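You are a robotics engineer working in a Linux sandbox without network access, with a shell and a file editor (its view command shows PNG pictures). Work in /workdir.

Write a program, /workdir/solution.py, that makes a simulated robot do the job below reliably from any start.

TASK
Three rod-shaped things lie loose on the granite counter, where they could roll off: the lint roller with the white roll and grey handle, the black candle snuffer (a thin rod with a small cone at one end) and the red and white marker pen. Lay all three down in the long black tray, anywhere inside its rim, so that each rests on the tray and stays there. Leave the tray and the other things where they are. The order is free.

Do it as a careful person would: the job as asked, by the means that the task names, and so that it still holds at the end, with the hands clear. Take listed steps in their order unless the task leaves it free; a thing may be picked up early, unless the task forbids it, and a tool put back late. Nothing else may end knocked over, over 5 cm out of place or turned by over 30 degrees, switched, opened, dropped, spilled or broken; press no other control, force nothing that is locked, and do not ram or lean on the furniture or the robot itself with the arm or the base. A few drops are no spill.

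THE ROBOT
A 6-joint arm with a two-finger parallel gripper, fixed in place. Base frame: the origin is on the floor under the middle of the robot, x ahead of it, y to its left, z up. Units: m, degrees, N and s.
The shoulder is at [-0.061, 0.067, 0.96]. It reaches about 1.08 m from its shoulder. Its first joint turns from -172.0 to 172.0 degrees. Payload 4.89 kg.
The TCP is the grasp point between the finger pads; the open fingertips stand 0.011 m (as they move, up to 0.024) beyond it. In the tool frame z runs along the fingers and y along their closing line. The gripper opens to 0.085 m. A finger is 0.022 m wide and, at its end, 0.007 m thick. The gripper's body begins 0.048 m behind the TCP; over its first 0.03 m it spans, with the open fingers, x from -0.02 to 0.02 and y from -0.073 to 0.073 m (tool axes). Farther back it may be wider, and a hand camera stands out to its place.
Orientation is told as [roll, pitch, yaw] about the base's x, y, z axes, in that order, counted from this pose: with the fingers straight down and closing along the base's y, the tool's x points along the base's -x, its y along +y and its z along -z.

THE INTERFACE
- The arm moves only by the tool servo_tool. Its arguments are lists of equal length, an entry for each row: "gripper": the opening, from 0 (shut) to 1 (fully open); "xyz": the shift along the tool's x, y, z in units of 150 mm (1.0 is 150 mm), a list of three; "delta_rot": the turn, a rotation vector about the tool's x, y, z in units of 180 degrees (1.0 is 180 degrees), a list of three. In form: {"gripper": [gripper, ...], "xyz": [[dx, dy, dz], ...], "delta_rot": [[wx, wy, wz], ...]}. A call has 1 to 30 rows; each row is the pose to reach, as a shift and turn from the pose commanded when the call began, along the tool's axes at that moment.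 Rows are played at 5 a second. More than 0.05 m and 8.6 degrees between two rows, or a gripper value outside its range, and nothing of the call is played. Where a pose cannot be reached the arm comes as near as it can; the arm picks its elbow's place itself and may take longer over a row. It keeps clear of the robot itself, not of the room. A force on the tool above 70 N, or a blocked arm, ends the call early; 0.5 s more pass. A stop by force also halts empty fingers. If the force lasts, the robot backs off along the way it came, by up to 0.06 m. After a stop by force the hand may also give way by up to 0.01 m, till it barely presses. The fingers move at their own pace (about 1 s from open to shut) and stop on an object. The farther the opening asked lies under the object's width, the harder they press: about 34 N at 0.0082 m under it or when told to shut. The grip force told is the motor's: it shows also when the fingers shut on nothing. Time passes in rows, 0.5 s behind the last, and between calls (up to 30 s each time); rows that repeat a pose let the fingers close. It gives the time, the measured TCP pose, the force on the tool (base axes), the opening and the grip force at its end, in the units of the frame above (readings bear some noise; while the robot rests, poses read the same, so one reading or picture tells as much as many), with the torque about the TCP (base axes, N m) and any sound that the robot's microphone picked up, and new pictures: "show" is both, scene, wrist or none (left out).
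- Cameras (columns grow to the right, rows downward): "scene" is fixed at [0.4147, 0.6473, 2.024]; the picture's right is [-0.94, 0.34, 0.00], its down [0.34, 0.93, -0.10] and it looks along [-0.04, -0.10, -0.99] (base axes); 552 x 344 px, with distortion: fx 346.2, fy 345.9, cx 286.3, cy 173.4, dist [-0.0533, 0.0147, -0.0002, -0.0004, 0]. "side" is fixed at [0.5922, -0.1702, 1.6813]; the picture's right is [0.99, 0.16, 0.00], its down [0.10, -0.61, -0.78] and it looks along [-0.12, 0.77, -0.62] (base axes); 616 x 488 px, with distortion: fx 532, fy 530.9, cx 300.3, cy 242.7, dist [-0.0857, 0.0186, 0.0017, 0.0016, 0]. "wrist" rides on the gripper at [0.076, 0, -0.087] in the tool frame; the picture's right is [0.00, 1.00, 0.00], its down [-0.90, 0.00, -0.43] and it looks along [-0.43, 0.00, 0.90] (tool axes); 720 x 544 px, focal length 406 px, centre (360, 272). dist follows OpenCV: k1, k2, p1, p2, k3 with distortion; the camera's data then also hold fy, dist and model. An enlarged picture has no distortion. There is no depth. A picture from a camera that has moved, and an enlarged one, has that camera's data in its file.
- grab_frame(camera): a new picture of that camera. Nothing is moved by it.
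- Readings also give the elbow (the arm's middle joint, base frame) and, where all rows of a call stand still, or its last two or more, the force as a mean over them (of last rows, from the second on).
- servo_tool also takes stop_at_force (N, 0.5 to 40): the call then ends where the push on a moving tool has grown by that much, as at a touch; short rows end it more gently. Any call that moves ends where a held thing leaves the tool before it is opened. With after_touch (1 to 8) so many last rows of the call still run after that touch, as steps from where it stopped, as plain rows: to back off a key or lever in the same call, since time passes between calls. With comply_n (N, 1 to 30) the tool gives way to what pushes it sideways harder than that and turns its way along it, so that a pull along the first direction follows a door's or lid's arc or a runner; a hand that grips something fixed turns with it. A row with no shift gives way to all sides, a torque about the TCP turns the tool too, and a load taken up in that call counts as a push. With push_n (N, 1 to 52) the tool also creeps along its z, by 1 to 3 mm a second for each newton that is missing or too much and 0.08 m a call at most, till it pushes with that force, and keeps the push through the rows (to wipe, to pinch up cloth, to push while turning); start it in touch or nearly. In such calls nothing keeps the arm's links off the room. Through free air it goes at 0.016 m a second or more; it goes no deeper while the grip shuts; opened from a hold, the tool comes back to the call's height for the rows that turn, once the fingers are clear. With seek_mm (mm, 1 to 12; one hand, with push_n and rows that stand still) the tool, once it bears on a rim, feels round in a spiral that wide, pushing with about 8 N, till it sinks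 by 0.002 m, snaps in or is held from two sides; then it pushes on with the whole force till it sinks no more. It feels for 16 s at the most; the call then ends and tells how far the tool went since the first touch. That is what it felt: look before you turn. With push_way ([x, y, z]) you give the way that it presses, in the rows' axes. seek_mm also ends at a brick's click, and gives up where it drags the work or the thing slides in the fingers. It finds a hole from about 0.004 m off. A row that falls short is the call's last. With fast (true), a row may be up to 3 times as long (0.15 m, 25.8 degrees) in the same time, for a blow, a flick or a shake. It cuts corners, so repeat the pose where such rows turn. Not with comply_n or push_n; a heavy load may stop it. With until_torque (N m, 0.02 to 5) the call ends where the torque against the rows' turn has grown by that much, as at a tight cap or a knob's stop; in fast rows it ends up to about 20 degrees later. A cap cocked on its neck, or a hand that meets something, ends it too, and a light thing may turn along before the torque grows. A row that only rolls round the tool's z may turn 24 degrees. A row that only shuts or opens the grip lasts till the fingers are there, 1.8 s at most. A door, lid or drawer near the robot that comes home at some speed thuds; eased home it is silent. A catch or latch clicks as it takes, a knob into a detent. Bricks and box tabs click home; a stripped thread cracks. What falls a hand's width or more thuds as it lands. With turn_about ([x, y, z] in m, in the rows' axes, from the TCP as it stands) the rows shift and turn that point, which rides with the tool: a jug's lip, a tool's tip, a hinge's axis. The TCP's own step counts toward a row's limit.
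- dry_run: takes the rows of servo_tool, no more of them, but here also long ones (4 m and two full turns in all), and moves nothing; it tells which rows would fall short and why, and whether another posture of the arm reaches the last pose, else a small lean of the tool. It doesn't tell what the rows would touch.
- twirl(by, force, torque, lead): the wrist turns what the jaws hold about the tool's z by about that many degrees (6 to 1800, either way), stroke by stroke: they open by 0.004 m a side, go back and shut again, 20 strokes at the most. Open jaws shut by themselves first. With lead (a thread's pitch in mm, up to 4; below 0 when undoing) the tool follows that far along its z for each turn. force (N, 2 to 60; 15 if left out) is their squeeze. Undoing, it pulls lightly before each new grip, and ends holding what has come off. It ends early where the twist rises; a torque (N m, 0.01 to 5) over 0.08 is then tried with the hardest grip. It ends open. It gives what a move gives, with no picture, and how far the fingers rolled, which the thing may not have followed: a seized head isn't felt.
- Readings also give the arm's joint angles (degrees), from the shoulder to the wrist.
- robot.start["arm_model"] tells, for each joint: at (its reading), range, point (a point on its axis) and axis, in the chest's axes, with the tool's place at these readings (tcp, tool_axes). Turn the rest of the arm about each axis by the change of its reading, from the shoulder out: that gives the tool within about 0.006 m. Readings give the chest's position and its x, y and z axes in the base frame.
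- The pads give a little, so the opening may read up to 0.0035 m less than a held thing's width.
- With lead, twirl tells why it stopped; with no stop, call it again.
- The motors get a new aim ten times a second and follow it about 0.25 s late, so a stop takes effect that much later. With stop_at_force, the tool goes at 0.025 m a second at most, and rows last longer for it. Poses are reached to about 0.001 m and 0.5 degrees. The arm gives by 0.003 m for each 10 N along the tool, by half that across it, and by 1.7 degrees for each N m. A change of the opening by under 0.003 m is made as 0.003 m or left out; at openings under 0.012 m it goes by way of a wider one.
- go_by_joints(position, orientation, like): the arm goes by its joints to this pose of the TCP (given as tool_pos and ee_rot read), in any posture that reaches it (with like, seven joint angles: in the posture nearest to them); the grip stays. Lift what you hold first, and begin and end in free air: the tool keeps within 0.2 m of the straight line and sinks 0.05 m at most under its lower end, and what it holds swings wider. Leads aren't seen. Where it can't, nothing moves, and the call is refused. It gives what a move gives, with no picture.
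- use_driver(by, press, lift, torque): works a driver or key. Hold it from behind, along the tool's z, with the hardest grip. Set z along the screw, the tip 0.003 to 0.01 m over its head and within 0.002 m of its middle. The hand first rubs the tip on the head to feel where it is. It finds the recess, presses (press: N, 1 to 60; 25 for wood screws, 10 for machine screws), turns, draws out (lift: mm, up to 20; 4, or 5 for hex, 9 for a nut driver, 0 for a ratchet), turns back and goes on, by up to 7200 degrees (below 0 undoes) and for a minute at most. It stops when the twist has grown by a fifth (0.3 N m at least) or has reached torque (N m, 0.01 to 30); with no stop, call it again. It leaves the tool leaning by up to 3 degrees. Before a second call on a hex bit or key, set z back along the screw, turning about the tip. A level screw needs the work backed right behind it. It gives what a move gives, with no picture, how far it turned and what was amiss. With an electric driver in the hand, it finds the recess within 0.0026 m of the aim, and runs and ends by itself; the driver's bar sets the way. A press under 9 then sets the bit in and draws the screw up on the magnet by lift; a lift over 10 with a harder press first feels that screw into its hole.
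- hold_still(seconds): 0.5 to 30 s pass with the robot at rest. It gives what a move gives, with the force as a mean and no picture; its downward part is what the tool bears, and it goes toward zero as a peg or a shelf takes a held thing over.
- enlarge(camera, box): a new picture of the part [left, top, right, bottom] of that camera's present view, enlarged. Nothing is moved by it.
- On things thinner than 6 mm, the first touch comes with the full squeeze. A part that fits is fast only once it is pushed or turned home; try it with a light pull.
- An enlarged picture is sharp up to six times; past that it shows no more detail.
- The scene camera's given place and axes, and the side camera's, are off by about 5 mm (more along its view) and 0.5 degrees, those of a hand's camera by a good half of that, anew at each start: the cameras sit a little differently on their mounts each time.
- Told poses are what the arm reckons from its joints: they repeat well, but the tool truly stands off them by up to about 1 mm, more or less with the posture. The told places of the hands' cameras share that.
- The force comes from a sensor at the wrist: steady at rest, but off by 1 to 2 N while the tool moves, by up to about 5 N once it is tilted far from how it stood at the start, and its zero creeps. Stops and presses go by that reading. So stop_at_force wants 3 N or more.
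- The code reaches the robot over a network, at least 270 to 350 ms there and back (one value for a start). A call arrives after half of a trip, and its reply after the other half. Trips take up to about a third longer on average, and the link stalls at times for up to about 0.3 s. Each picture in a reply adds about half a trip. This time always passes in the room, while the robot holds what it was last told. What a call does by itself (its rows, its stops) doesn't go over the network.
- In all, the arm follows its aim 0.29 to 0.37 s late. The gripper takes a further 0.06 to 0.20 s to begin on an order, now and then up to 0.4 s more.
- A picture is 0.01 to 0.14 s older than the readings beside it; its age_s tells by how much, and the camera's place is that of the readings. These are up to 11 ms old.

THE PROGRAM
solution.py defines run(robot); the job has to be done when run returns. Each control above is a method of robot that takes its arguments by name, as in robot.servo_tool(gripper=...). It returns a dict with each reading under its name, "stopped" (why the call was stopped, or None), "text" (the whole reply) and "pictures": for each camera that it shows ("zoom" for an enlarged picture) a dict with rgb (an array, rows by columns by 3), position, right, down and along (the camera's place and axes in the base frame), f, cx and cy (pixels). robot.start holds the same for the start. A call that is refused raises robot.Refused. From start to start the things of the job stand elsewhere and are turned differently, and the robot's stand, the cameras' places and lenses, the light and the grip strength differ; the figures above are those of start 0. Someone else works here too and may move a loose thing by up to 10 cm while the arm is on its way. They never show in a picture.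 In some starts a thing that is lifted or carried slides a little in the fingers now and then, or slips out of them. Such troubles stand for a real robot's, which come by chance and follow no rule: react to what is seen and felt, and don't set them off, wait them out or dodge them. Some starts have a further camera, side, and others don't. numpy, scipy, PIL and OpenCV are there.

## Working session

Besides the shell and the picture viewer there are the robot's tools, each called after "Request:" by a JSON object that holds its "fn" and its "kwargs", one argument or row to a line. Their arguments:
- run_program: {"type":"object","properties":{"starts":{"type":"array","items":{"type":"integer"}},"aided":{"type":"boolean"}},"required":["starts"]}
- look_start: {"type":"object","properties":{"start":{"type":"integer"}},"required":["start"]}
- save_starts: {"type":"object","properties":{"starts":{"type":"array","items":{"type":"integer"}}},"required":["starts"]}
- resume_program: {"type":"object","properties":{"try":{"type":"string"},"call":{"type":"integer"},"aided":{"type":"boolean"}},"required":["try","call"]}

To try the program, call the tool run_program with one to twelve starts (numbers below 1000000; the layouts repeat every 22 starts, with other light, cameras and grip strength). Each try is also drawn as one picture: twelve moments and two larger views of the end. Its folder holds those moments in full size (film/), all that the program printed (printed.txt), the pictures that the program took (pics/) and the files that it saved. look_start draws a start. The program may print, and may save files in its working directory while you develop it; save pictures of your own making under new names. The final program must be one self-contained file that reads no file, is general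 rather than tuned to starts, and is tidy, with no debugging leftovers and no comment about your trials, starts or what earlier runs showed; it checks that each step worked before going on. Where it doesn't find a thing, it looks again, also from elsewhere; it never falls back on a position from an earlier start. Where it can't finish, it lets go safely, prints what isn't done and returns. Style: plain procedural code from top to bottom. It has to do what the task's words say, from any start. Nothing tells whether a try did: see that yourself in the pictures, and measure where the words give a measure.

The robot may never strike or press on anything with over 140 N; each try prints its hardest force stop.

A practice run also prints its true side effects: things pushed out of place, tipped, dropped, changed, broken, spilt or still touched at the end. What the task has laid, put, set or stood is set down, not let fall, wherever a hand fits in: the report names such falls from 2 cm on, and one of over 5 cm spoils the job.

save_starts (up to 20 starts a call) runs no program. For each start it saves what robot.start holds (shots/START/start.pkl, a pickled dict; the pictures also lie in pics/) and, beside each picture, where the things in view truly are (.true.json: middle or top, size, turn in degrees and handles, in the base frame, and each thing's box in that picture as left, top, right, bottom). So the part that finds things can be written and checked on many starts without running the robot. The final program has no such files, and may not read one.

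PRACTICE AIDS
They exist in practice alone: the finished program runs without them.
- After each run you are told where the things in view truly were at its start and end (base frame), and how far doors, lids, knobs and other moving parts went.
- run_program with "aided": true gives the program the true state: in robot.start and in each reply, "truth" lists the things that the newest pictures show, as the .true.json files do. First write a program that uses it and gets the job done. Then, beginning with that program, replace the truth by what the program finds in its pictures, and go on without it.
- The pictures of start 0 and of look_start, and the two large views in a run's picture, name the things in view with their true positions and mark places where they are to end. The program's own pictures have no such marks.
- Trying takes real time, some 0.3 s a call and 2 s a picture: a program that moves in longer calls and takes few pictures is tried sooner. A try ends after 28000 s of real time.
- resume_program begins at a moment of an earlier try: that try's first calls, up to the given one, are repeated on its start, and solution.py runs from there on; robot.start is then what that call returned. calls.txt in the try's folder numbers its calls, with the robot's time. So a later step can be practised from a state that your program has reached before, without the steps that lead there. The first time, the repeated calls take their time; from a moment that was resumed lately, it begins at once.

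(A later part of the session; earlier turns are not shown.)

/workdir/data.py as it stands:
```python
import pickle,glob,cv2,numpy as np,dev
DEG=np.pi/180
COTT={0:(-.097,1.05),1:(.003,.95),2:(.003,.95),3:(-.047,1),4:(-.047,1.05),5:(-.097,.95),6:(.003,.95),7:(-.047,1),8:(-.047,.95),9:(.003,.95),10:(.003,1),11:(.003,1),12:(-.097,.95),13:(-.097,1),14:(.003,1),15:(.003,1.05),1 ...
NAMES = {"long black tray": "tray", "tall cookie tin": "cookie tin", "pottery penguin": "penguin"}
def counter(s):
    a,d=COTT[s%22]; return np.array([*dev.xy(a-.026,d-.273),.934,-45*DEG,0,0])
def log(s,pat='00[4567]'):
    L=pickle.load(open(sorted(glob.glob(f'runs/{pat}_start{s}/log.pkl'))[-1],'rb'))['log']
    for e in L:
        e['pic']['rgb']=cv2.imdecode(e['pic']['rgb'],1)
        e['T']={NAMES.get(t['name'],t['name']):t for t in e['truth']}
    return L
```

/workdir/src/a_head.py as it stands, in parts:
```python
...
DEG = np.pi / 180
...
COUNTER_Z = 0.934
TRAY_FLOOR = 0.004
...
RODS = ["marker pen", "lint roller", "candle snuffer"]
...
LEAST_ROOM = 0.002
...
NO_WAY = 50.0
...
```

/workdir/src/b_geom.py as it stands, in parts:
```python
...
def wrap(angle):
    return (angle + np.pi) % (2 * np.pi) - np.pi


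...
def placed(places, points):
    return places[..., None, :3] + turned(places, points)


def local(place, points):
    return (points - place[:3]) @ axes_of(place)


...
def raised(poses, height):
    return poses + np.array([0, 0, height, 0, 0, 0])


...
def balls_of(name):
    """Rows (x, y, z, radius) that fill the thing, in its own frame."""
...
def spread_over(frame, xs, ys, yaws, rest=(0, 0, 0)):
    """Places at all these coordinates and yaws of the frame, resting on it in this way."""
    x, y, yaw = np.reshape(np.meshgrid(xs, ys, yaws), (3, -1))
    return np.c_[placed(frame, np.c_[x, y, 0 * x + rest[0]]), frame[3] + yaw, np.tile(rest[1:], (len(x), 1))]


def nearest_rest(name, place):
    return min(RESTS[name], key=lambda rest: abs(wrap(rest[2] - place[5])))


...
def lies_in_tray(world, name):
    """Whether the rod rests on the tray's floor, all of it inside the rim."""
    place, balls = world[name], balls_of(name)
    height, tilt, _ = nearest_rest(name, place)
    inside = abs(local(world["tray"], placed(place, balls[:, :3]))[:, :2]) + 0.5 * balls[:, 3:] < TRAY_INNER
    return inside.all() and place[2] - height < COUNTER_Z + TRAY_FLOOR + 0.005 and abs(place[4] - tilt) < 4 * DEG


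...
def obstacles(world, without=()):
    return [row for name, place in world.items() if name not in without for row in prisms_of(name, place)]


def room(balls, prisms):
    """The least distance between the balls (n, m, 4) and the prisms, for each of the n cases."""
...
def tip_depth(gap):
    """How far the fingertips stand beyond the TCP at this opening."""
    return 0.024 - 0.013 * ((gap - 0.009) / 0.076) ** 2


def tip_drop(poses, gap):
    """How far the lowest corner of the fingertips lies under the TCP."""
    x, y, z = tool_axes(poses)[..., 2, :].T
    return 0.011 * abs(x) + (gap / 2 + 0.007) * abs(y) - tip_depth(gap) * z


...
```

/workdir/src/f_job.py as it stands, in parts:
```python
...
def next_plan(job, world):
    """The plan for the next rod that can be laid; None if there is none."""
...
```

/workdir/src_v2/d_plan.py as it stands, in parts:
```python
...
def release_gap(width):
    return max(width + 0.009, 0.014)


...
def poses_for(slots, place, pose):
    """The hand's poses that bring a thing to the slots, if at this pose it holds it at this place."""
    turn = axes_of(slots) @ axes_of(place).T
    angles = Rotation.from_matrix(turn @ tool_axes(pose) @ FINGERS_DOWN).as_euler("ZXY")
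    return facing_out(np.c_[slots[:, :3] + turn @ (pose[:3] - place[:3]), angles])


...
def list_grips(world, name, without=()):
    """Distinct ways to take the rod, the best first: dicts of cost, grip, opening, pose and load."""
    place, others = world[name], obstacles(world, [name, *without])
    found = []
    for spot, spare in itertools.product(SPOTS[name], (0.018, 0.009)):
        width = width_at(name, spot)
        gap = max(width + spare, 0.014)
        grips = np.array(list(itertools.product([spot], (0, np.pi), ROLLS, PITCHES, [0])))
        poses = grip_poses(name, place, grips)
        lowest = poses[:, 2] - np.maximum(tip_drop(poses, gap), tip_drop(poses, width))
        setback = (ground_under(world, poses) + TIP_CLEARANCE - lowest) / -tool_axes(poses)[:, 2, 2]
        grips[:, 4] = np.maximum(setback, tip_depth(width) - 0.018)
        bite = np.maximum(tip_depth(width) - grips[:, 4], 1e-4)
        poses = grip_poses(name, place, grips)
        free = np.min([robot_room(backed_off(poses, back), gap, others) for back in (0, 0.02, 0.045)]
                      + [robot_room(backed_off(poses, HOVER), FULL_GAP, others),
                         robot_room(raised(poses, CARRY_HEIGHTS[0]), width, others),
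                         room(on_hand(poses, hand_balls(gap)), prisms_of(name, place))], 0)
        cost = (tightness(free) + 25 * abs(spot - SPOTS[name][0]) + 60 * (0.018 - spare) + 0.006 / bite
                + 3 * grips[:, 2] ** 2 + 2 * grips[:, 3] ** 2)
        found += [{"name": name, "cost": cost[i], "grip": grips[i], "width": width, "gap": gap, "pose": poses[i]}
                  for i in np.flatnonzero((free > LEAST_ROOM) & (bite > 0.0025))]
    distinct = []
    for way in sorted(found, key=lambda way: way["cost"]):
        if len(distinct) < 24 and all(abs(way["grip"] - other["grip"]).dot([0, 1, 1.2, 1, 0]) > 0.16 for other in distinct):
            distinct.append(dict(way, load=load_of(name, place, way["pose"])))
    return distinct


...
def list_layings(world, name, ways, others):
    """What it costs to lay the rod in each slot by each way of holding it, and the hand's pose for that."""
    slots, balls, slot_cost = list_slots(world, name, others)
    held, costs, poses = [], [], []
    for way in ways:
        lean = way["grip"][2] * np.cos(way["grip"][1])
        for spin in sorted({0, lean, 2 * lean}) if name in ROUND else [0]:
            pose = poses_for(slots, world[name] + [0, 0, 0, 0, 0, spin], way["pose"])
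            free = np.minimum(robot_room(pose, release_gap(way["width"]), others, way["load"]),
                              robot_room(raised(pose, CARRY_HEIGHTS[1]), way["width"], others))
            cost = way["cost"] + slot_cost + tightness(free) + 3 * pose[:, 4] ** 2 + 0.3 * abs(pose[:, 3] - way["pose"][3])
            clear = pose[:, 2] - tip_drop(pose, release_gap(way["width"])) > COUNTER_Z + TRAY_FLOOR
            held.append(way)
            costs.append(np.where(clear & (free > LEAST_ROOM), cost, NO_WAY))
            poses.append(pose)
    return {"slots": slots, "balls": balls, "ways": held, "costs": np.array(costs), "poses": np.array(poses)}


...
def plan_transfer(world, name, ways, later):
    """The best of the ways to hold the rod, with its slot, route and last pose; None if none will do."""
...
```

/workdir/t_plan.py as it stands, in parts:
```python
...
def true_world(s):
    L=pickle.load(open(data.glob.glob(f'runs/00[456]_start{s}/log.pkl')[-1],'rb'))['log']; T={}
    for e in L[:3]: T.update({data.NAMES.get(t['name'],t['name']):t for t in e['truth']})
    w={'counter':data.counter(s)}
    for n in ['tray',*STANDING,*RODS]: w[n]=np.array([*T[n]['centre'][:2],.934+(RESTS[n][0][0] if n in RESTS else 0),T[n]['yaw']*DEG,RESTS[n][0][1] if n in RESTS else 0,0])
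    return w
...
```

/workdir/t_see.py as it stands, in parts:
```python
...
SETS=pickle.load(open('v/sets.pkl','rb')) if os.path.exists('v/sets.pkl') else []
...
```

```bash
cd /workdir && cat > w28.py <<'E'
exec(open('t_see.py').read())
exec(''.join(open(f'src/{f}.py').read() for f in ('d_plan','e_move','f_job')))
import sys
for S in [S for S in SETS if S['pat']=='008'][int(sys.argv[1])::2]:
    W={k:np.array(v) for k,v in S['P'].items()}
    print(S['s'],S['i'],' | '.join(f"{n[:4]} z={(W[n][2]-COUNTER_Z)*1000:.0f} t={W[n][4]/DEG:.0f} r={wrap(W[n][5])/DEG:.0f} {local(W['tray'],W[n][:3])[:2]} {lies_in_tray(W,n)}" for n in RODS))
    out=''
    for n in RODS:
        ways=list_grips(W,n)
        if not ways: out+=f'   {n[:4]} NO GRIP'; continue
        p=plan_transfer(W,n,ways,[])
        if not p: out+=f'   {n[:4]} NO PLAN'; continue
        g=p['grip']; out+=f'   {n[:4]} c={p["cost"]:.1f} s={g[0]:.3f} r={g[2]/DEG:.0f} p={g[3]/DEG:.0f} bite={(tip_depth(p["width"])-g[4])*1000:.1f}'
    print(out,flush=True)
E
export OMP_NUM_THREADS=1 OPENBLAS_NUM_THREADS=1; (python w28.py 0 > v/o1.txt 2>&1 &  python w28.py 1 > v/o2.txt 2>&1; wait); cat v/o1.txt v/o2.txt
```

```text
0 0 mark z=9 t=-2 r=0 [-0.314 -0.008] False | lint z=26 t=0 r=0 [-0.394  0.1  ] False | cand z=28 t=-13 r=0 [-0.486 -0.01 ] False
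   mark c=1.4 s=0.000 r=0 p=0 bite=7.0   lint c=1.3 s=0.030 r=-21 p=-10 bite=11.0   cand c=0.7 s=0.015 r=-7 p=-10 bite=18.0
0 20 mark z=12 t=0 r=0 [-0.126  0.028] True | lint z=30 t=0 r=0 [-0.059 -0.005] True | cand z=28 t=-13 r=0 [-0.486 -0.01 ] False
   mark NO GRIP   lint c=1.5 s=0.030 r=-14 p=10 bite=14.8   cand c=3.8 s=0.015 r=-7 p=-10 bite=18.0
1 0 mark z=9 t=0 r=0 [-0.303  0.   ] False | lint z=26 t=-1 r=0 [-0.397  0.151] False | cand z=28 t=-13 r=0 [-0.486 -0.011] False
   mark c=1.1 s=0.000 r=0 p=0 bite=7.0   lint c=1.3 s=0.030 r=21 p=10 bite=11.9   cand c=0.6 s=0.015 r=0 p=-10 bite=18.0
1 17 mark z=14 t=0 r=0 [-0.03  -0.002] True | lint z=26 t=-1 r=0 [-0.397  0.151] False | cand z=28 t=-13 r=0 [-0.486 -0.011] False
   mark c=0.9 s=0.000 r=0 p=0 bite=8.0   lint NO PLAN   cand c=1.5 s=0.015 r=0 p=-10 bite=18.0
2 0 mark z=9 t=2 r=0 [-0.255  0.019] False | lint z=26 t=-1 r=0 [-0.394  0.1  ] False | cand z=28 t=-13 r=0 [-0.486 -0.01 ] False
   mark c=1.3 s=0.000 r=0 p=0 bite=7.0   lint c=0.8 s=0.030 r=7 p=0 bite=18.0   cand c=0.6 s=0.015 r=0 p=-10 bite=18.0
2 20 mark z=9 t=2 r=0 [-0.254  0.019] False | lint z=30 t=0 r=0 [ 0.007 -0.008] True | cand z=28 t=-13 r=0 [-0.486 -0.01 ] False
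   mark c=9.0 s=-0.018 r=-14 p=0 bite=3.0   lint c=2.0 s=-0.020 r=7 p=0 bite=18.0   cand c=6.1 s=0.035 r=-7 p=10 bite=18.0
3 0 mark z=9 t=0 r=0 [ 0.013 -0.118] False | lint z=26 t=0 r=0 [-0.078 -0.239] False | cand z=28 t=-13 r=0 [ 0.134 -0.242] False
   mark c=1.3 s=0.000 r=0 p=-10 bite=5.2   lint c=1.4 s=0.030 r=14 p=-20 bite=13.6   cand c=0.9 s=0.015 r=0 p=0 bite=18.0
3 16 mark z=9 t=0 r=0 [-0.004 -0.162] False | lint z=26 t=0 r=0 [-0.078 -0.239] False | cand z=28 t=-13 r=0 [ 0.134 -0.242] False
   mark c=2.3 s=0.036 r=0 p=-10 bite=4.8   lint c=2.1 s=0.050 r=-7 p=-20 bite=17.4   cand c=0.9 s=0.015 r=0 p=0 bite=18.0
3 36 mark z=8 t=0 r=0 [-0.002 -0.165] False | lint z=26 t=0 r=0 [-0.077 -0.228] False | cand z=25 t=-10 r=-63 [ 0.067 -0.058] False
   mark c=4.4 s=0.036 r=0 p=-10 bite=3.8   lint NO PLAN   cand NO PLAN
4 10 mark z=9 t=-2 r=0 [-0.293 -0.044] False | lint z=26 t=-1 r=0 [-0.395  0.1  ] False | cand z=28 t=-13 r=0 [-0.491 -0.04 ] False
   mark c=0.9 s=0.000 r=0 p=0 bite=7.0   lint c=1.1 s=0.030 r=-21 p=10 bite=11.9   cand c=0.6 s=0.015 r=0 p=-10 bite=18.0
4 30 mark z=9 t=-1 r=0 [-0.293 -0.044] False | lint z=30 t=-0 r=0 [-0.026  0.032] True | cand z=41 t=-20 r=3 [-0.277 -0.018] False
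   mark NO GRIP   lint c=2.7 s=0.070 r=21 p=-10 bite=12.0   cand c=1.9 s=0.015 r=14 p=0 bite=18.0
5 10 mark z=9 t=0 r=0 [-0.235  0.052] False | lint z=26 t=-1 r=0 [-0.36   0.132] False | cand z=28 t=-13 r=0 [-0.486 -0.01 ] False
   mark c=2.4 s=0.018 r=0 p=0 bite=6.8   lint c=1.3 s=0.030 r=0 p=-10 bite=18.0   cand c=0.6 s=0.015 r=0 p=-10 bite=18.0
5 30 mark z=9 t=0 r=0 [-0.235  0.054] False | lint z=31 t=0 r=0 [-0.104  0.042] False | cand z=32 t=-13 r=0 [0.042 0.033] True
   mark c=6.1 s=0.000 r=-14 p=0 bite=2.7   lint c=4.0 s=0.030 r=-21 p=0 bite=14.1   cand c=2.0 s=0.035 r=-7 p=10 bite=18.0
6 10 mark z=22 t=-10 r=0 [-0.164  0.01 ] False | lint z=26 t=-1 r=0 [-0.344  0.134] False | cand z=28 t=-13 r=0 [-0.411 -0.035] False
   mark c=2.7 s=0.000 r=21 p=-20 bite=5.6   lint c=2.5 s=0.030 r=0 p=-10 bite=18.0   cand c=1.6 s=0.015 r=0 p=0 bite=18.0
6 30 mark z=13 t=-0 r=0 [-0.141  0.001] True | lint z=30 t=0 r=0 [0.008 0.023] False | cand z=19 t=-4 r=76 [-0.145  0.036] False
   mark c=4.9 s=-0.018 r=0 p=0 bite=6.8   lint c=3.3 s=0.030 r=21 p=0 bite=12.8   cand NO PLAN
7 10 mark z=13 t=-2 r=0 [ 0.04  -0.011] True | lint z=26 t=-0 r=0 [-0.397  0.076] False | cand z=28 t=-13 r=0 [-0.486 -0.01 ] False
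   mark c=1.1 s=0.000 r=0 p=0 bite=7.0   lint c=8.3 s=0.030 r=-21 p=0 bite=13.3   cand c=0.8 s=0.015 r=-7 p=0 bite=18.0
7 30 mark z=12 t=-2 r=0 [0.04  0.002] True | lint z=26 t=0 r=0 [-0.409  0.098] False | cand z=20 t=-5 r=80 [-0.08  -0.043] False
   mark c=2.0 s=-0.018 r=0 p=0 bite=5.4   lint NO PLAN   cand NO PLAN
0 10 mark z=13 t=0 r=0 [-0.124  0.022] True | lint z=26 t=-0 r=0 [-0.394  0.1  ] False | cand z=28 t=-13 r=0 [-0.486 -0.01 ] False
   mark c=2.5 s=0.036 r=0 p=0 bite=7.0   lint c=1.3 s=0.030 r=-21 p=-10 bite=11.6   cand c=0.7 s=0.015 r=-7 p=-10 bite=18.0
0 30 mark z=12 t=-0 r=0 [-0.126  0.028] True | lint z=30 t=-0 r=0 [-0.059 -0.005] True | cand z=42 t=1 r=67 [-0.078 -0.039] False
   mark NO GRIP   lint c=5.0 s=0.030 r=-7 p=-20 bite=17.7   cand NO GRIP
1 7 mark z=9 t=1 r=0 [-0.293  0.088] False | lint z=26 t=-1 r=0 [-0.397  0.151] False | cand z=28 t=-13 r=0 [-0.486 -0.011] False
   mark c=1.4 s=0.000 r=7 p=0 bite=5.1   lint c=1.3 s=0.030 r=21 p=10 bite=11.9   cand c=0.6 s=0.015 r=0 p=-10 bite=18.0
1 27 mark z=14 t=-0 r=0 [-0.03  -0.002] True | lint z=26 t=-1 r=0 [-0.397  0.151] False | cand z=22 t=7 r=-97 [-0.164  0.019] False
   mark c=2.4 s=0.018 r=7 p=-10 bite=4.5   lint NO PLAN   cand NO PLAN
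2 10 mark z=9 t=1 r=0 [-0.254  0.019] False | lint z=26 t=-0 r=0 [-0.394  0.1  ] False | cand z=28 t=-13 r=0 [-0.486 -0.01 ] False
   mark c=1.3 s=0.000 r=0 p=0 bite=7.0   lint c=0.8 s=0.030 r=-7 p=0 bite=18.0   cand c=0.6 s=0.015 r=0 p=-10 bite=18.0
2 30 mark z=9 t=1 r=0 [-0.254  0.019] False | lint z=30 t=0 r=0 [ 0.007 -0.008] True | cand z=33 t=-11 r=1 [-0.247  0.015] False
   mark NO PLAN   lint c=2.0 s=-0.020 r=-7 p=0 bite=18.0   cand c=4.8 s=0.035 r=7 p=20 bite=18.0
3 6 mark z=9 t=0 r=0 [-0.022 -0.165] False | lint z=26 t=0 r=0 [-0.078 -0.239] False | cand z=28 t=-13 r=0 [ 0.134 -0.242] False
   mark c=2.8 s=0.018 r=7 p=-10 bite=3.1   lint c=2.0 s=0.030 r=-7 p=-20 bite=17.4   cand c=0.9 s=0.015 r=0 p=0 bite=18.0
3 26 mark z=9 t=0 r=0 [-0.004 -0.162] False | lint z=26 t=0 r=0 [-0.077 -0.228] False | cand z=28 t=-13 r=0 [ 0.134 -0.242] False
   mark c=3.1 s=0.036 r=0 p=-20 bite=3.4   lint c=2.6 s=0.070 r=-14 p=-20 bite=13.6   cand c=0.9 s=0.015 r=0 p=0 bite=18.0
4 0 mark z=9 t=-1 r=0 [-0.293 -0.043] False | lint z=26 t=-1 r=0 [-0.395  0.1  ] False | cand z=28 t=-13 r=0 [-0.491 -0.04 ] False
   mark c=0.9 s=0.000 r=0 p=0 bite=7.0   lint c=1.1 s=0.030 r=-21 p=10 bite=11.9   cand c=0.6 s=0.015 r=0 p=-10 bite=18.0
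4 20 mark z=9 t=-2 r=0 [-0.293 -0.044] False | lint z=30 t=0 r=0 [-0.026  0.032] True | cand z=28 t=-13 r=0 [-0.491 -0.04 ] False
   mark c=3.3 s=0.000 r=0 p=-10 bite=5.2   lint c=2.7 s=0.070 r=-21 p=10 bite=11.3   cand c=0.8 s=0.015 r=7 p=0 bite=18.0
5 0 mark z=9 t=0 r=0 [-0.247  0.061] False | lint z=26 t=-1 r=0 [-0.36   0.132] False | cand z=28 t=-13 r=0 [-0.486 -0.01 ] False
   mark c=2.7 s=0.000 r=7 p=0 bite=5.1   lint c=1.3 s=0.030 r=0 p=-10 bite=18.0   cand c=0.6 s=0.015 r=0 p=-10 bite=18.0
5 20 mark z=9 t=0 r=0 [-0.235  0.054] False | lint z=31 t=-0 r=0 [-0.104  0.042] False | cand z=28 t=-13 r=0 [-0.486 -0.008] False
   mark c=3.1 s=0.018 r=0 p=0 bite=6.8   lint c=1.4 s=0.030 r=21 p=0 bite=14.4   cand c=2.8 s=0.015 r=0 p=-10 bite=18.0
6 0 mark z=9 t=0 r=0 [-0.255  0.02 ] False | lint z=26 t=-1 r=0 [-0.344  0.134] False | cand z=28 t=-13 r=0 [-0.411 -0.035] False
   mark c=1.3 s=0.000 r=0 p=0 bite=7.0   lint c=1.5 s=0.030 r=0 p=-10 bite=18.0   cand c=0.5 s=0.015 r=0 p=0 bite=18.0
6 20 mark z=13 t=-2 r=0 [-0.141  0.001] True | lint z=30 t=0 r=0 [0.008 0.023] False | cand z=28 t=-13 r=0 [-0.411 -0.035] False
   mark c=1.9 s=0.000 r=7 p=0 bite=5.1   lint c=1.4 s=0.030 r=21 p=0 bite=12.8   cand c=4.3 s=0.015 r=0 p=20 bite=18.0
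7 0 mark z=9 t=-3 r=0 [-0.284 -0.022] False | lint z=26 t=-0 r=0 [-0.397  0.076] False | cand z=28 t=-13 r=0 [-0.486 -0.01 ] False
   mark c=0.9 s=0.000 r=0 p=0 bite=7.0   lint c=0.9 s=0.030 r=-7 p=-10 bite=18.0   cand c=0.6 s=0.015 r=0 p=-10 bite=18.0
7 20 mark z=13 t=-2 r=0 [ 0.04  -0.011] True | lint z=26 t=0 r=0 [-0.409  0.098] False | cand z=28 t=-13 r=0 [-0.486 -0.01 ] False
   mark c=1.1 s=0.000 r=0 p=0 bite=7.0   lint c=7.1 s=0.030 r=-21 p=-10 bite=11.3   cand c=0.8 s=0.015 r=-7 p=0 bite=18.0
```

```bash
cd /workdir && ls runs | tr '\n' ' '; echo; grep -l "left the tool" runs/*/trace.txt runs/*/printed.txt 2>/dev/null | tr '\n' ' '; echo; grep -H "left the tool" runs/00[4567]*/trace.txt | cut -c1-200; ls runs/007_start25; cat runs/007_start25/trace.txt | cut -c1-220
```

```text
003_start1 004_start0 004_start1 005_start2 005_start3 005_start4 005_start5 005_start6 005_start7 005_start8 005_start9 006_start10 006_start11 006_start12 006_start13 006_start14 006_start15 006_start16 006_start17 006_start18 006_start19 006_start20 006_start21 007_start22 007_start23 007_start24 007_start25 007_start26 007_start27 007_start28 007_start29 007_start30 007_start31 007_start32 007_start33 008_start0 008_start1 008_start2 008_start3 008_start4 008_start5 008_start6 008_start7 
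runs/008_start3/trace.txt runs/008_start7/trace.txt runs/005_start4/printed.txt runs/005_start5/printed.txt runs/005_start9/printed.txt runs/006_start19/printed.txt runs/006_start21/printed.txt runs/007_start25/printed.txt runs/007_start31/printed.txt runs/007_start33/printed.txt 
calls.txt
film
film.png
log.pkl
pics
printed.txt
solution.pygrep: runs/00[4567]*/trace.txt: No such file or directory
cat: runs/007_start25/trace.txt: No such file or directory
```

```bash
cd /workdir && for d in runs/005_start4 runs/005_start5 runs/005_start9 runs/006_start19 runs/006_start21 runs/007_start25 runs/007_start31 runs/007_start33; do echo "== $d"; grep -n -B2 -A4 "left the tool" $d/printed.txt | cut -c1-210; done | head -150
```

```text
== runs/005_start4
19-[{'name': 'lint roller', 'centre': [0.546, 0.798, 0.96], 'size': [0.217, 0.051, 0.051], 'yaw': -45.0, 'tilt': 0, 'foot_top_z': [0.934, 0.986], 'handles': [[0.507, 0.838, 0.96]]}]
20-[71.2] gap 0.0516 F [2.4, -0.7, -2.4] M [0.09, 0.25, 0.07] stop None carry
21:[74.0] gap 0.0 F [2.1, -1.1, -0.9] M [0.14, 0.22, 0.1] stop stopped in row 8: the held thing left the tool; the commanded pose is now the measured one carry
22-    above lint roller lint roller moved [ 0.051 -0.076] -7 [0.924, 0.996] 41
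23-[{'name': 'lint roller', 'centre': [0.597, 0.722, 0.96], 'size': [0.217, 0.051, 0.051], 'yaw': -52.0, 'tilt': 41, 'foot_top_z': [0.924, 0.996], 'handles': [[0.562, 0.766, 0.96]]}]
24-[76.6] gap 0.06 F [2.3, -0.9, -1.5] M [0.1, 0.2, 0.09] stop None open
25-    laid lint roller lint roller moved [-0.1961  0.3211] -4 [0.924, 0.996] 54
== runs/005_start5
47-[{'name': 'candle snuffer', 'centre': [0.331, 0.718, 0.956], 'size': [0.218, 0.034, 0.045], 'yaw': -45.0, 'tilt': 0, 'foot_top_z': [0.933, 0.98]}]
48-[158.0] gap 0.0048 F [0.2, 0.2, -0.6] M [-0.03, 0.03, 0.0] stop None carry
49:[160.3] gap 0.0 F [-0.5, 0.5, -0.3] M [-0.08, -0.05, -0.01] stop stopped in row 7: the held thing left the tool; the commanded pose is now the measured one carry
50-    above candle snuffer candle snuffer moved [ 0.04  -0.035] 0 [0.933, 0.98] 0
51-[{'name': 'candle snuffer', 'centre': [0.371, 0.683, 0.956], 'size': [0.218, 0.034, 0.045], 'yaw': -45.0, 'tilt': 0, 'foot_top_z': [0.933, 0.98]}]
52-[162.7] gap 0.014 F [-0.5, 0.7, -0.3] M [-0.11, -0.05, -0.01] stop None open
53-    laid candle snuffer candle snuffer moved [-0.29    0.3255] -3 [0.933, 0.98] 0
== runs/005_start9
8-[{'name': 'marker pen', 'centre': [0.66, 0.617, 0.943], 'size': [0.135, 0.02, 0.018], 'yaw': 27.0, 'tilt': 2, 'foot_top_z': [0.934, 0.952]}]
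9-[29.4] gap 0.0168 F [-0.3, -0.1, -1.1] M [0.02, -0.03, 0.0] stop None carry
10:[32.9] gap 0.0 F [0.0, 0.3, -0.8] M [-0.03, 0.02, 0.0] stop stopped in row 12: the held thing left the tool; the commanded pose is now the measured one carry
11-    above marker pen marker pen moved [ 0.073 -0.173] 30 [0.932, 0.986] 15
12-    above marker pen penguin moved [ 0.007 -0.011] -12 [0.934, 1.055] 0
13-[{'name': 'marker pen', 'centre': [0.733, 0.444, 0.959], 'size': [0.135, 0.02, 0.018], 'yaw': 57.0, 'tilt': 15, 'foot_top_z': [0.932, 0.986]}]
14-[35.3] gap 0.0267 F [-0.1, 0.1, -0.6] M [-0.02, 0.0, 0.01] stop None open
== runs/006_start19
20-[{'name': 'lint roller', 'centre': [0.542, 0.802, 0.96], 'size': [0.217, 0.051, 0.051], 'yaw': -45.0, 'tilt': 0, 'foot_top_z': [0.934, 0.985], 'handles': [[0.502, 0.842, 0.96]]}]
21-[66.5] gap 0.0511 F [-0.6, -0.8, -2.1] M [0.13, -0.08, 0.04] stop None carry
22:[68.7] gap 0.0 F [-0.7, -0.5, 0.0] M [0.07, -0.06, 0.05] stop stopped in row 7: the held thing left the tool; the commanded pose is now the measured one carry
23-    above lint roller lint roller moved [ 0.036 -0.055] 3 [0.924, 0.996] 54
24-[{'name': 'lint roller', 'centre': [0.578, 0.747, 0.96], 'size': [0.217, 0.051, 0.051], 'yaw': -42.0, 'tilt': 54, 'foot_top_z': [0.924, 0.996], 'handles': [[0.536, 0.784, 0.96]]}]
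25-[71.2] gap 0.0598 F [-0.4, -0.4, 0.1] M [0.05, -0.02, 0.07] stop None open
26-    laid lint roller lint roller moved [-0.2118  0.3423] 3 [0.924, 0.996] 54
== runs/006_start21
31-[109.7] gap 0.0048 F [0.8, -0.1, -0.3] M [0.02, 0.12, -0.01] stop None shut 33.4
32-[{'name': 'candle snuffer', 'centre': [0.356, 0.761, 0.956], 'size': [0.218, 0.034, 0.045], 'yaw': -45.0, 'tilt': 0, 'foot_top_z': [0.933, 0.98]}]
33:[112.1] gap 0.0 F [0.5, 0.2, -0.7] M [-0.01, 0.07, -0.01] stop stopped in row 5: the held thing left the tool; the commanded pose is now the measured one carry
34-[{'name': 'candle snuffer', 'centre': [0.356, 0.762, 0.956], 'size': [0.218, 0.034, 0.045], 'yaw': -45.0, 'tilt': 0, 'foot_top_z': [0.933, 0.98]}]
35-[114.4] gap 0.014 F [0.5, 0.2, -0.9] M [-0.02, 0.08, -0.01] stop None open
36-    laid candle snuffer candle snuffer moved [-0.2805  0.309 ] -177 [0.933, 0.98] 0
37-== candle snuffer [ 0.015   3.1416  0.     -0.1745  0.006 ] [ 0.3673  0.7507  0.9733  2.3562  0.     -0.1745] [ 0.6258  0.4649  0.9773 -0.8378  0.     -0.1745]
== runs/007_start25
12-  [78.1] unchanged {'wanted': 'marker pen'} -> True | gap 0.0199 F [0.4, -0.4, 0.8] z 0.9627 cpu 0.0
13- [78.1] take {} -> True | gap 0.0199 F [0.4, -0.4, 0.8] z 0.9627 cpu 0.1
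14:      stopped: stopped in row 5: the held thing left the tool; the commanded pose is now the measured one [0.7, -0.1, -0.2] short by [0.0007 0.0001 0.0003]
15- [87.2] lay {} -> False | gap 0.0847 F [0.4, -0.7, 0.5] z 1.0869 cpu 0.0
16- [106.3] survey {} -> None | gap 0.0847 F [0.4, 0.7, -0.3] z 1.1936 cpu 0.2
17- [106.3] next_plan {} -> {'name': 'marker pen', 'cost': np.float64(9.914914336721536), 'grip': array([ 0.018 ,  3.1416,  0.    , -0.3491,  0.0204]), 'gap': np.float64(0.035), 'pose': array([ 0.5684,  0.7474,
18-  [112.8] unchanged {'wanted': 'marker pen'} -> True | gap 0.0847 F [0.9, -0.7, -0.3] z 1.0452 cpu 0.0
--
20-  [122.6] unchanged {'wanted': 'marker pen'} -> True | gap 0.0189 F [0.6, 0.1, 0.4] z 0.9625 cpu 0.0
21- [122.6] take {} -> True | gap 0.0189 F [0.6, 0.1, 0.4] z 0.9625 cpu 0.1
22:      stopped: stopped in row 8: the held thing left the tool; the commanded pose is now the measured one [-0.3, 0.3, -0.1] short by [ 0.0247 -0.0178 -0.0001]
23- [134.3] lay {} -> False | gap 0.0847 F [0.1, 0.7, -0.4] z 1.0868 cpu 0.0
24- [153.3] survey {} -> None | gap 0.0847 F [0.2, 0.3, 0.0] z 1.1938 cpu 0.2
25- [153.3] next_plan {} -> {'name': 'marker pen', 'cost': np.float64(12.813051050548228), 'grip': array([ 0.    ,  3.1416,  0.    , -0.3491,  0.0204]), 'gap': np.float64(0.026000000000000002), 'pose': array([ 
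26-  [159.5] unchanged {'wanted': 'marker pen'} -> True | gap 0.0847 F [-0.1, 0.0, 0.1] z 1.0483 cpu 0.0
--
38-  [201.1] unchanged {'wanted': 'lint roller'} -> True | gap 0.0514 F [1.2, -0.3, -0.1] z 0.9659 cpu 0.0
39- [201.1] take {} -> True | gap 0.0514 F [1.2, -0.3, -0.1] z 0.9659 cpu 0.1
40:      stopped: stopped in row 7: the held thing left the tool; the commanded pose is now the measured one [1.3, -0.1, 2.4] short by [ 0.0324 -0.147  -0.001 ]
41- [212.6] lay {} -> False | gap 0.0851 F [1.1, 0.1, -0.1] z 1.0907 cpu 0.0
42- [231.3] survey {} -> None | gap 0.0851 F [0.0, -0.1, 0.4] z 1.1935 cpu 0.2
43- [231.3] next_plan {} -> {'name': 'lint roller', 'cost': np.float64(6.171263134857724), 'grip': array([ 0.03  ,  3.1416,  0.2443, -0.1745,  0.0056]), 'gap': np.float64(0.06899999999999999), 'pose': array([ 0
44-  [236.3] unchanged {'wanted': 'lint roller'} -> True | gap 0.0851 F [1.1, -0.7, 0.9] z 1.0527 cpu 0.0
== runs/007_start31
6-  [38.4] unchanged {'wanted': 'marker pen'} -> True | gap 0.0199 F [-0.2, 0.1, 0.2] z 0.9621 cpu 0.0
7- [38.4] take {} -> True | gap 0.0199 F [-0.2, 0.1, 0.2] z 0.9621 cpu 0.1
8:      stopped: stopped in row 6: the held thing left the tool; the commanded pose is now the measured one [0.1, 1.1, 0.1] short by [ 0.0151 -0.1079 -0.0003]
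9- [49.8] lay {} -> False | gap 0.085 F [0.0, 0.8, -0.3] z 1.0913 cpu 0.0
10- [69.1] survey {} -> None | gap 0.085 F [-0.8, -0.1, 0.0] z 1.1944 cpu 0.2
11- [69.1] next_plan {} -> {'name': 'marker pen', 'cost': np.float64(9.376715445580619), 'grip': array([-0.036 ,  0.    , -0.1222,  0.    ,  0.0188]), 'gap': np.float64(0.026000000000000002), 'pose': array([ 0.
12-  [75.2] unchanged {'wanted': 'marker pen'} -> True | gap 0.085 F [0.1, -0.7, 0.2] z 1.0494 cpu 0.0
--
34-  [163.2] unchanged {'wanted': 'candle snuffer'} -> True | gap 0.0047 F [0.3, 1.0, 0.1] z 0.9714 cpu 0.0
35- [163.2] take {} -> True | gap 0.0047 F [0.3, 1.0, 0.1] z 0.9714 cpu 0.1
36:      stopped: stopped in row 5: the held thing left the tool; the commanded pose is now the measured one [-0.1, 0.8, -0.6] short by [-0.0001  0.0001 -0.0001]
37- [172.5] lay {} -> False | gap 0.085 F [-0.1, 0.5, -1.4] z 1.1016 cpu 0.0
38- [193.3] survey {} -> None | gap 0.085 F [-0.5, 0.3, -0.4] z 1.1935 cpu 0.2
39- [193.3] next_plan {} -> {'name': 'candle snuffer', 'cost': np.float64(2.5898333876984125), 'grip': array([ 0.015 ,  3.1416,  0.    , -0.1745,  0.006 ]), 'gap': np.float64(0.0226), 'pose': array([ 0.3701,  0
40-  [198.4] unchanged {'wanted': 'candle snuffer'} -> True | gap 0.085 F [0.7, 0.9, 0.1] z 1.0585 cpu 0.0
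== runs/007_start33
16-  [77.7] unchanged {'wanted': 'lint roller'} -> True | gap 0.0511 F [0.2, 1.6, 1.0] z 0.9649 cpu 0.0
17- [77.7] take {} -> True | gap 0.0511 F [0.2, 1.6, 1.0] z 0.9649 cpu 0.2
18:      stopped: stopped in row 5: the held thing left the tool; the commanded pose is now the measured one [0.8, 2.3, 6.0] short by [ 0.0002 -0.0013 -0.0051]
19- [88.4] lay {} -> False | gap 0.0851 F [0.6, 1.7, -0.2] z 1.0924 cpu 0.0
20- [107.9] survey {} -> None | gap 0.0851 F [-0.4, 1.5, 0.2] z 1.1955 cpu 0.2
21- [107.9] next_plan {} -> {'name': 'lint roller', 'cost': np.float64(8.786230597798529), 'grip': array([ 0.05  ,  3.1416, -0.2443, -0.1745,  0.0056]), 'gap': np.float64(0.06899999999999999), 'pose': array([ 0
22-  [112.6] unchanged {'wanted': 'lint roller'} -> True | gap 0.0851 F [0.8, 1.6, 0.6] z 1.0497 cpu 0.0
```

```bash
cd /workdir && python - <<'E'
s=open('src/d_plan.py').read()
s=s.replace('''    found = []
    for spot, spare in''','''    deepest, found = min(0.018, nearest_rest(name, place)[0] + 0.004), []
    for spot, spare in''')
s=s.replace("tip_depth(width) - 0.018)","tip_depth(width) - deepest)")
s=s.replace("(bite > 0.0025))]","(bite > min(0.0025, width / 4)))]")
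s=s.replace('''            pose = poses_for(slots, world[name] + [0, 0, 0, 0, 0, spin], way["pose"])
''','''            pose = poses_for(slots, world[name] + [0, 0, 0, 0, 0, spin], way["pose"])
            fall = np.maximum(COUNTER_Z + TRAY_FLOOR + tip_drop(pose, release_gap(way["width"])) - pose[:, 2], 0)
            pose[:, 2] += fall
''')
s=s.replace('''            clear = pose[:, 2] - tip_drop(pose, release_gap(way["width"])) > COUNTER_Z + TRAY_FLOOR
''','')
s=s.replace("np.where(clear & (free > LEAST_ROOM), cost, NO_WAY)","np.where((fall < 0.01) & (free > LEAST_ROOM), cost + 600 * fall, NO_WAY)")
open('src/d_plan.py','w').write(s)
E
cat > w29.py <<'E'
exec(open('t_plan.py').read().split("if __name__")[0])
import t_see
def show(w,p):
    g=p['grip']; return f'{p["name"][:4]} c={p["cost"]:.1f} s={g[0]:.3f} r={g[2]/DEG:.0f}>{p["goal"][4]/DEG:.0f} p={g[3]/DEG:.0f} bite={(tip_depth(p["width"])-g[4])*1000:.1f} {local(w["tray"],p["slot"][:3])[:2]}'
def finish(w,job):
    out='';stuck=0
    for k in range(10):
        p=next_plan(job,w)
        if p is None:
            if all(lies_in_tray(w,n) for n in RODS): return out+' DONE'
            stuck+=1; out+=' -- '
            if stuck==2: return out+' FAIL'
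            job['laid'].clear(); continue
        out+=' | '+show(w,p); w[p['name']]=p['slot']; job['laid'].add(p['name'])
    return out+' LOOP'
if sys.argv[1]=='real':
  for S in [S for S in t_see.SETS if S['pat']=='008' and S['i']>25]:
    W={k:np.array(v) for k,v in S['P'].items()}; W['candle snuffer'][5]=wrap(W['candle snuffer'][5])
    print(S['s'],f"roll {W['candle snuffer'][5]/DEG:.0f}",finish(W,{'laid':set(),'missed':[]}),flush=True)
else:
  for s in range(0,22,2):
    w=true_world(s); job={'laid':set(),'missed':[]}
    for k in range(2):
        p=next_plan(job,w); w[p['name']]=p['slot']; job['laid'].add(p['name'])
    for roll in (110,-110):
        W=dict(w); W['candle snuffer']=np.r_[placed(w['counter'],[[0.02-.05,.09,.004]])[0],w['candle snuffer'][3]+.2,0,roll*DEG]
        print(s,roll,finish(W,dict(job,laid=set(job['laid']))),flush=True)
E
export OMP_NUM_THREADS=1 OPENBLAS_NUM_THREADS=1; (python w29.py real > v/o1.txt 2>&1 &  python w29.py syn > v/o2.txt 2>&1; wait); cat v/o1.txt v/o2.txt
```

```text
0 roll 67  --  --  FAIL
1 roll -97  | mark c=14.6 s=0.018 r=14>-14 p=0 bite=3.7 [ 0.053 -0.024] | cand c=9.9 s=0.015 r=14>1 p=10 bite=8.0 [0.065 0.024] | lint c=2.7 s=0.030 r=-14>14 p=10 bite=15.4 [-0.058  0.   ] DONE
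2 roll 1  | lint c=6.4 s=-0.020 r=7>0 p=0 bite=18.0 [ 0.058 -0.   ] | mark c=8.0 s=0.036 r=0>0 p=0 bite=6.4 [-0.105 -0.024] | cand c=2.2 s=0.015 r=0>-1 p=0 bite=18.0 [-0.065  0.03 ] DONE
3 roll 0  | mark c=10.5 s=0.036 r=0>0 p=-20 bite=3.4 [-0.105 -0.018] | lint c=5.9 s=0.030 r=14>14 p=-20 bite=13.6 [ 0.058 -0.   ] | cand c=5.7 s=0.015 r=0>0 p=-20 bite=18.0 [-0.065  0.03 ] DONE
3 roll -63  | mark c=63.8 s=0.036 r=0>0 p=-10 bite=3.8 [-0.053 -0.012] --  | mark c=60.5 s=0.018 r=0>0 p=-10 bite=5.2 [-0.053 -0.006] --  FAIL
4 roll 3  | lint c=7.7 s=0.070 r=-21>-0 p=10 bite=12.0 [ 0.058 -0.   ] | cand c=8.2 s=0.015 r=0>3 p=0 bite=18.0 [-0.065  0.03 ] | mark c=4.6 s=0.000 r=0>0 p=0 bite=7.0 [-0.105 -0.024] DONE
5 roll 0  | lint c=10.5 s=0.030 r=-21>0 p=10 bite=12.4 [-0.058  0.   ] | cand c=8.5 s=0.035 r=-7>-7 p=10 bite=18.0 [0.065 0.03 ] | mark c=6.8 s=0.018 r=0>0 p=-10 bite=5.2 [ 0.105 -0.024] DONE
6 roll 76  --  --  FAIL
7 roll 80  | mark c=27.9 s=-0.018 r=0>0 p=-10 bite=3.5 [0.    0.024] | cand c=26.4 s=-0.035 r=-7>23 p=-40 bite=2.9 [ 0.065 -0.018] | lint c=5.0 s=0.030 r=-7>7 p=-10 bite=18.0 [-0.058 -0.006] DONE
0 110  --  | mark c=24.5 s=0.000 r=-14>-14 p=0 bite=2.7 [-0.105  0.024] | lint c=17.6 s=0.030 r=7>7 p=0 bite=18.0 [0. 0.] --  FAIL
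0 -110  --  | mark c=24.7 s=0.000 r=7>7 p=10 bite=3.2 [-0.105  0.024] | lint c=27.2 s=0.030 r=7>-7 p=-10 bite=18.0 [ 0.058 -0.006] --  FAIL
2 110  --  | mark c=21.8 s=0.000 r=0>0 p=0 bite=7.0 [-0.105 -0.024] | lint c=24.1 s=-0.020 r=7>0 p=0 bite=18.0 [0.058 0.006] --  FAIL
2 -110  --  | mark c=21.8 s=0.000 r=0>0 p=0 bite=7.0 [-0.105 -0.024] | lint c=13.3 s=0.030 r=-7>7 p=0 bite=18.0 [-0.029 -0.   ] --  FAIL
4 110  --  | mark c=23.3 s=0.000 r=0>0 p=0 bite=7.0 [-0.105 -0.024] | lint c=28.0 s=-0.020 r=-7>7 p=0 bite=18.0 [0.058 0.006] --  FAIL
4 -110  --  | mark c=23.2 s=0.000 r=0>0 p=0 bite=7.0 [-0.105 -0.024] | lint c=21.8 s=-0.020 r=7>7 p=0 bite=18.0 [0.058 0.006] --  FAIL
6 110  --  | mark c=21.0 s=0.000 r=0>0 p=0 bite=7.0 [-0.105 -0.024] | lint c=23.3 s=-0.020 r=7>0 p=0 bite=18.0 [0.058 0.006] --  FAIL
6 -110  --  | mark c=21.0 s=0.000 r=0>0 p=0 bite=7.0 [-0.105 -0.024] | lint c=14.1 s=0.030 r=-7>7 p=0 bite=18.0 [-0.029 -0.   ] --  FAIL
8 110  --  | mark c=20.9 s=0.000 r=0>0 p=0 bite=7.0 [ 0.105 -0.024] | lint c=14.3 s=0.030 r=7>-7 p=-10 bite=18.0 [0.029 0.   ] --  FAIL
8 -110  --  | mark c=21.0 s=0.000 r=0>0 p=0 bite=7.0 [ 0.105 -0.024] | lint c=28.4 s=-0.020 r=7>0 p=-10 bite=18.0 [-0.058  0.006] --  FAIL
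10 110  --  | mark c=20.9 s=0.000 r=0>0 p=0 bite=7.0 [ 0.105 -0.024] | lint c=14.3 s=0.030 r=7>-7 p=0 bite=18.0 [0.029 0.   ] --  FAIL
10 -110  --  | mark c=21.0 s=0.000 r=0>0 p=0 bite=7.0 [ 0.105 -0.024] | lint c=28.4 s=-0.020 r=7>0 p=-10 bite=18.0 [-0.058  0.006] --  FAIL
12 110  --  | mark c=21.8 s=0.000 r=0>0 p=0 bite=7.0 [-0.105 -0.024] | lint c=24.1 s=-0.020 r=7>0 p=0 bite=18.0 [0.058 0.006] --  FAIL
12 -110  --  | mark c=21.7 s=0.000 r=0>0 p=0 bite=7.0 [-0.105 -0.024] | lint c=13.3 s=0.030 r=-7>7 p=0 bite=18.0 [-0.029 -0.   ] --  FAIL
14 110  --  | mark c=21.7 s=0.000 r=0>0 p=0 bite=7.0 [-0.105 -0.024] | lint c=24.0 s=-0.020 r=0>0 p=10 bite=18.0 [0.058 0.006] --  FAIL
14 -110  --  | mark c=21.7 s=0.000 r=0>0 p=0 bite=7.0 [-0.105 -0.024] | lint c=14.8 s=0.030 r=7>-7 p=20 bite=16.9 [-0.029 -0.   ] --  FAIL
16 110  --  | mark c=66.0 s=0.000 r=0>0 p=0 bite=7.0 [-0.105  0.018] | lint c=17.2 s=0.030 r=14>0 p=0 bite=16.0 [0. 0.] --  FAIL
16 -110  --  | mark c=64.8 s=0.000 r=14>14 p=0 bite=2.7 [-0.105  0.024] | lint c=17.7 s=0.030 r=14>0 p=-10 bite=14.3 [ 0.058 -0.   ] --  FAIL
18 110  --  | mark c=21.8 s=0.000 r=0>0 p=0 bite=7.0 [-0.105 -0.024] | lint c=24.1 s=-0.020 r=7>0 p=0 bite=18.0 [0.058 0.006] --  FAIL
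18 -110  --  | mark c=21.8 s=0.000 r=0>0 p=0 bite=7.0 [-0.105 -0.024] | lint c=13.3 s=0.030 r=-7>7 p=0 bite=18.0 [-0.029 -0.   ] --  FAIL
20 110  --  | mark c=22.5 s=0.000 r=14>-14 p=0 bite=2.7 [-0.105  0.024] | lint c=14.6 s=0.030 r=7>7 p=0 bite=18.0 [0. 0.] --  FAIL
20 -110  --  | mark c=21.2 s=0.000 r=14>14 p=0 bite=2.7 [-0.105  0.024] | lint c=24.1 s=0.030 r=7>-7 p=0 bite=18.0 [ 0.058 -0.006] --  FAIL
```

```bash
cd /workdir && cat > w30.py <<'E'
exec(open('t_plan.py').read().split("if __name__")[0])
s=2
w=true_world(s); job={'laid':set(),'missed':[]}
for k in range(2):
    p=next_plan(job,w); w[p['name']]=p['slot']; job['laid'].add(p['name']); print(local(w['tray'],p['slot'][:3]),(p['slot'][3]-w['tray'][3])/DEG)
n='candle snuffer'
for roll in (110,-110):
    W=dict(w); W[n]=np.r_[placed(w['counter'],[[0.02-.05,.09,.004]])[0],w[n][3]+.2,0,roll*DEG]
    ways=list_grips(W,n); print(len(ways),[(w_['grip'].round(3).tolist(),round(w_['cost'],1)) for w_ in ways[:5]])
    others=obstacles(W,[n]); b=balls_of(n)
    slots=spread_over(raised(W['tray'],TRAY_FLOOR),np.linspace(-.075,.075,21),np.linspace(-.045,.045,31),np.add.outer((0,180),np.arange(-15,16,3)).ravel()*DEG,nearest_rest(n,W[n]))
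    B=np.concatenate([placed(slots,b[:,:3]),np.tile(b[:,3:],(len(slots),1,1))],-1); fr=room(B,others)
    for i in np.argsort(-fr)[:5]: print(roll,fr[i].round(4),local(W['tray'],slots[i,:3]),wrap(slots[i,3]-W['tray'][3])/DEG)
    L=list_layings(W,n,ways,others); print(L['costs'].shape,L['costs'].min(), room(L['balls'],others).max())
E
python w30.py
```

```text
[-0.105 -0.018  0.013] 174.0
[ 0.058 -0.     0.029] -2.999999999999998
2 [([0.015, 0.0, 0.0, 0.0, 0.022], np.float64(3.0)), ([0.015, 3.142, 0.0, 0.0, 0.022], np.float64(3.0))]
110 0.0056 [0.007 0.042 0.008] 176.99999999999997
110 0.0056 [0.    0.042 0.008] 176.99999999999997
110 0.0056 [0.015 0.042 0.008] 176.99999999999997
110 0.0056 [-0.007  0.042  0.008] 176.99999999999997
110 0.0051 [0.015 0.039 0.008] 176.99999999999997
(2, 4) 50.0 -0.0042
2 [([0.015, 0.0, 0.0, 0.0, 0.022], np.float64(3.0)), ([0.015, 3.142, 0.0, 0.0, 0.022], np.float64(3.0))]
-110 0.0013 [-0.068  0.018  0.008] -165.0
-110 0.0013 [-0.068  0.018  0.008] -167.99999999999997
-110 0.0009 [-0.075  0.018  0.008] -167.99999999999997
-110 0.0009 [-0.052 -0.012  0.008] 173.99999999999997
-110 0.0008 [-0.053  0.021  0.008] -165.0
(2, 12) 50.0 -0.0037255227
```

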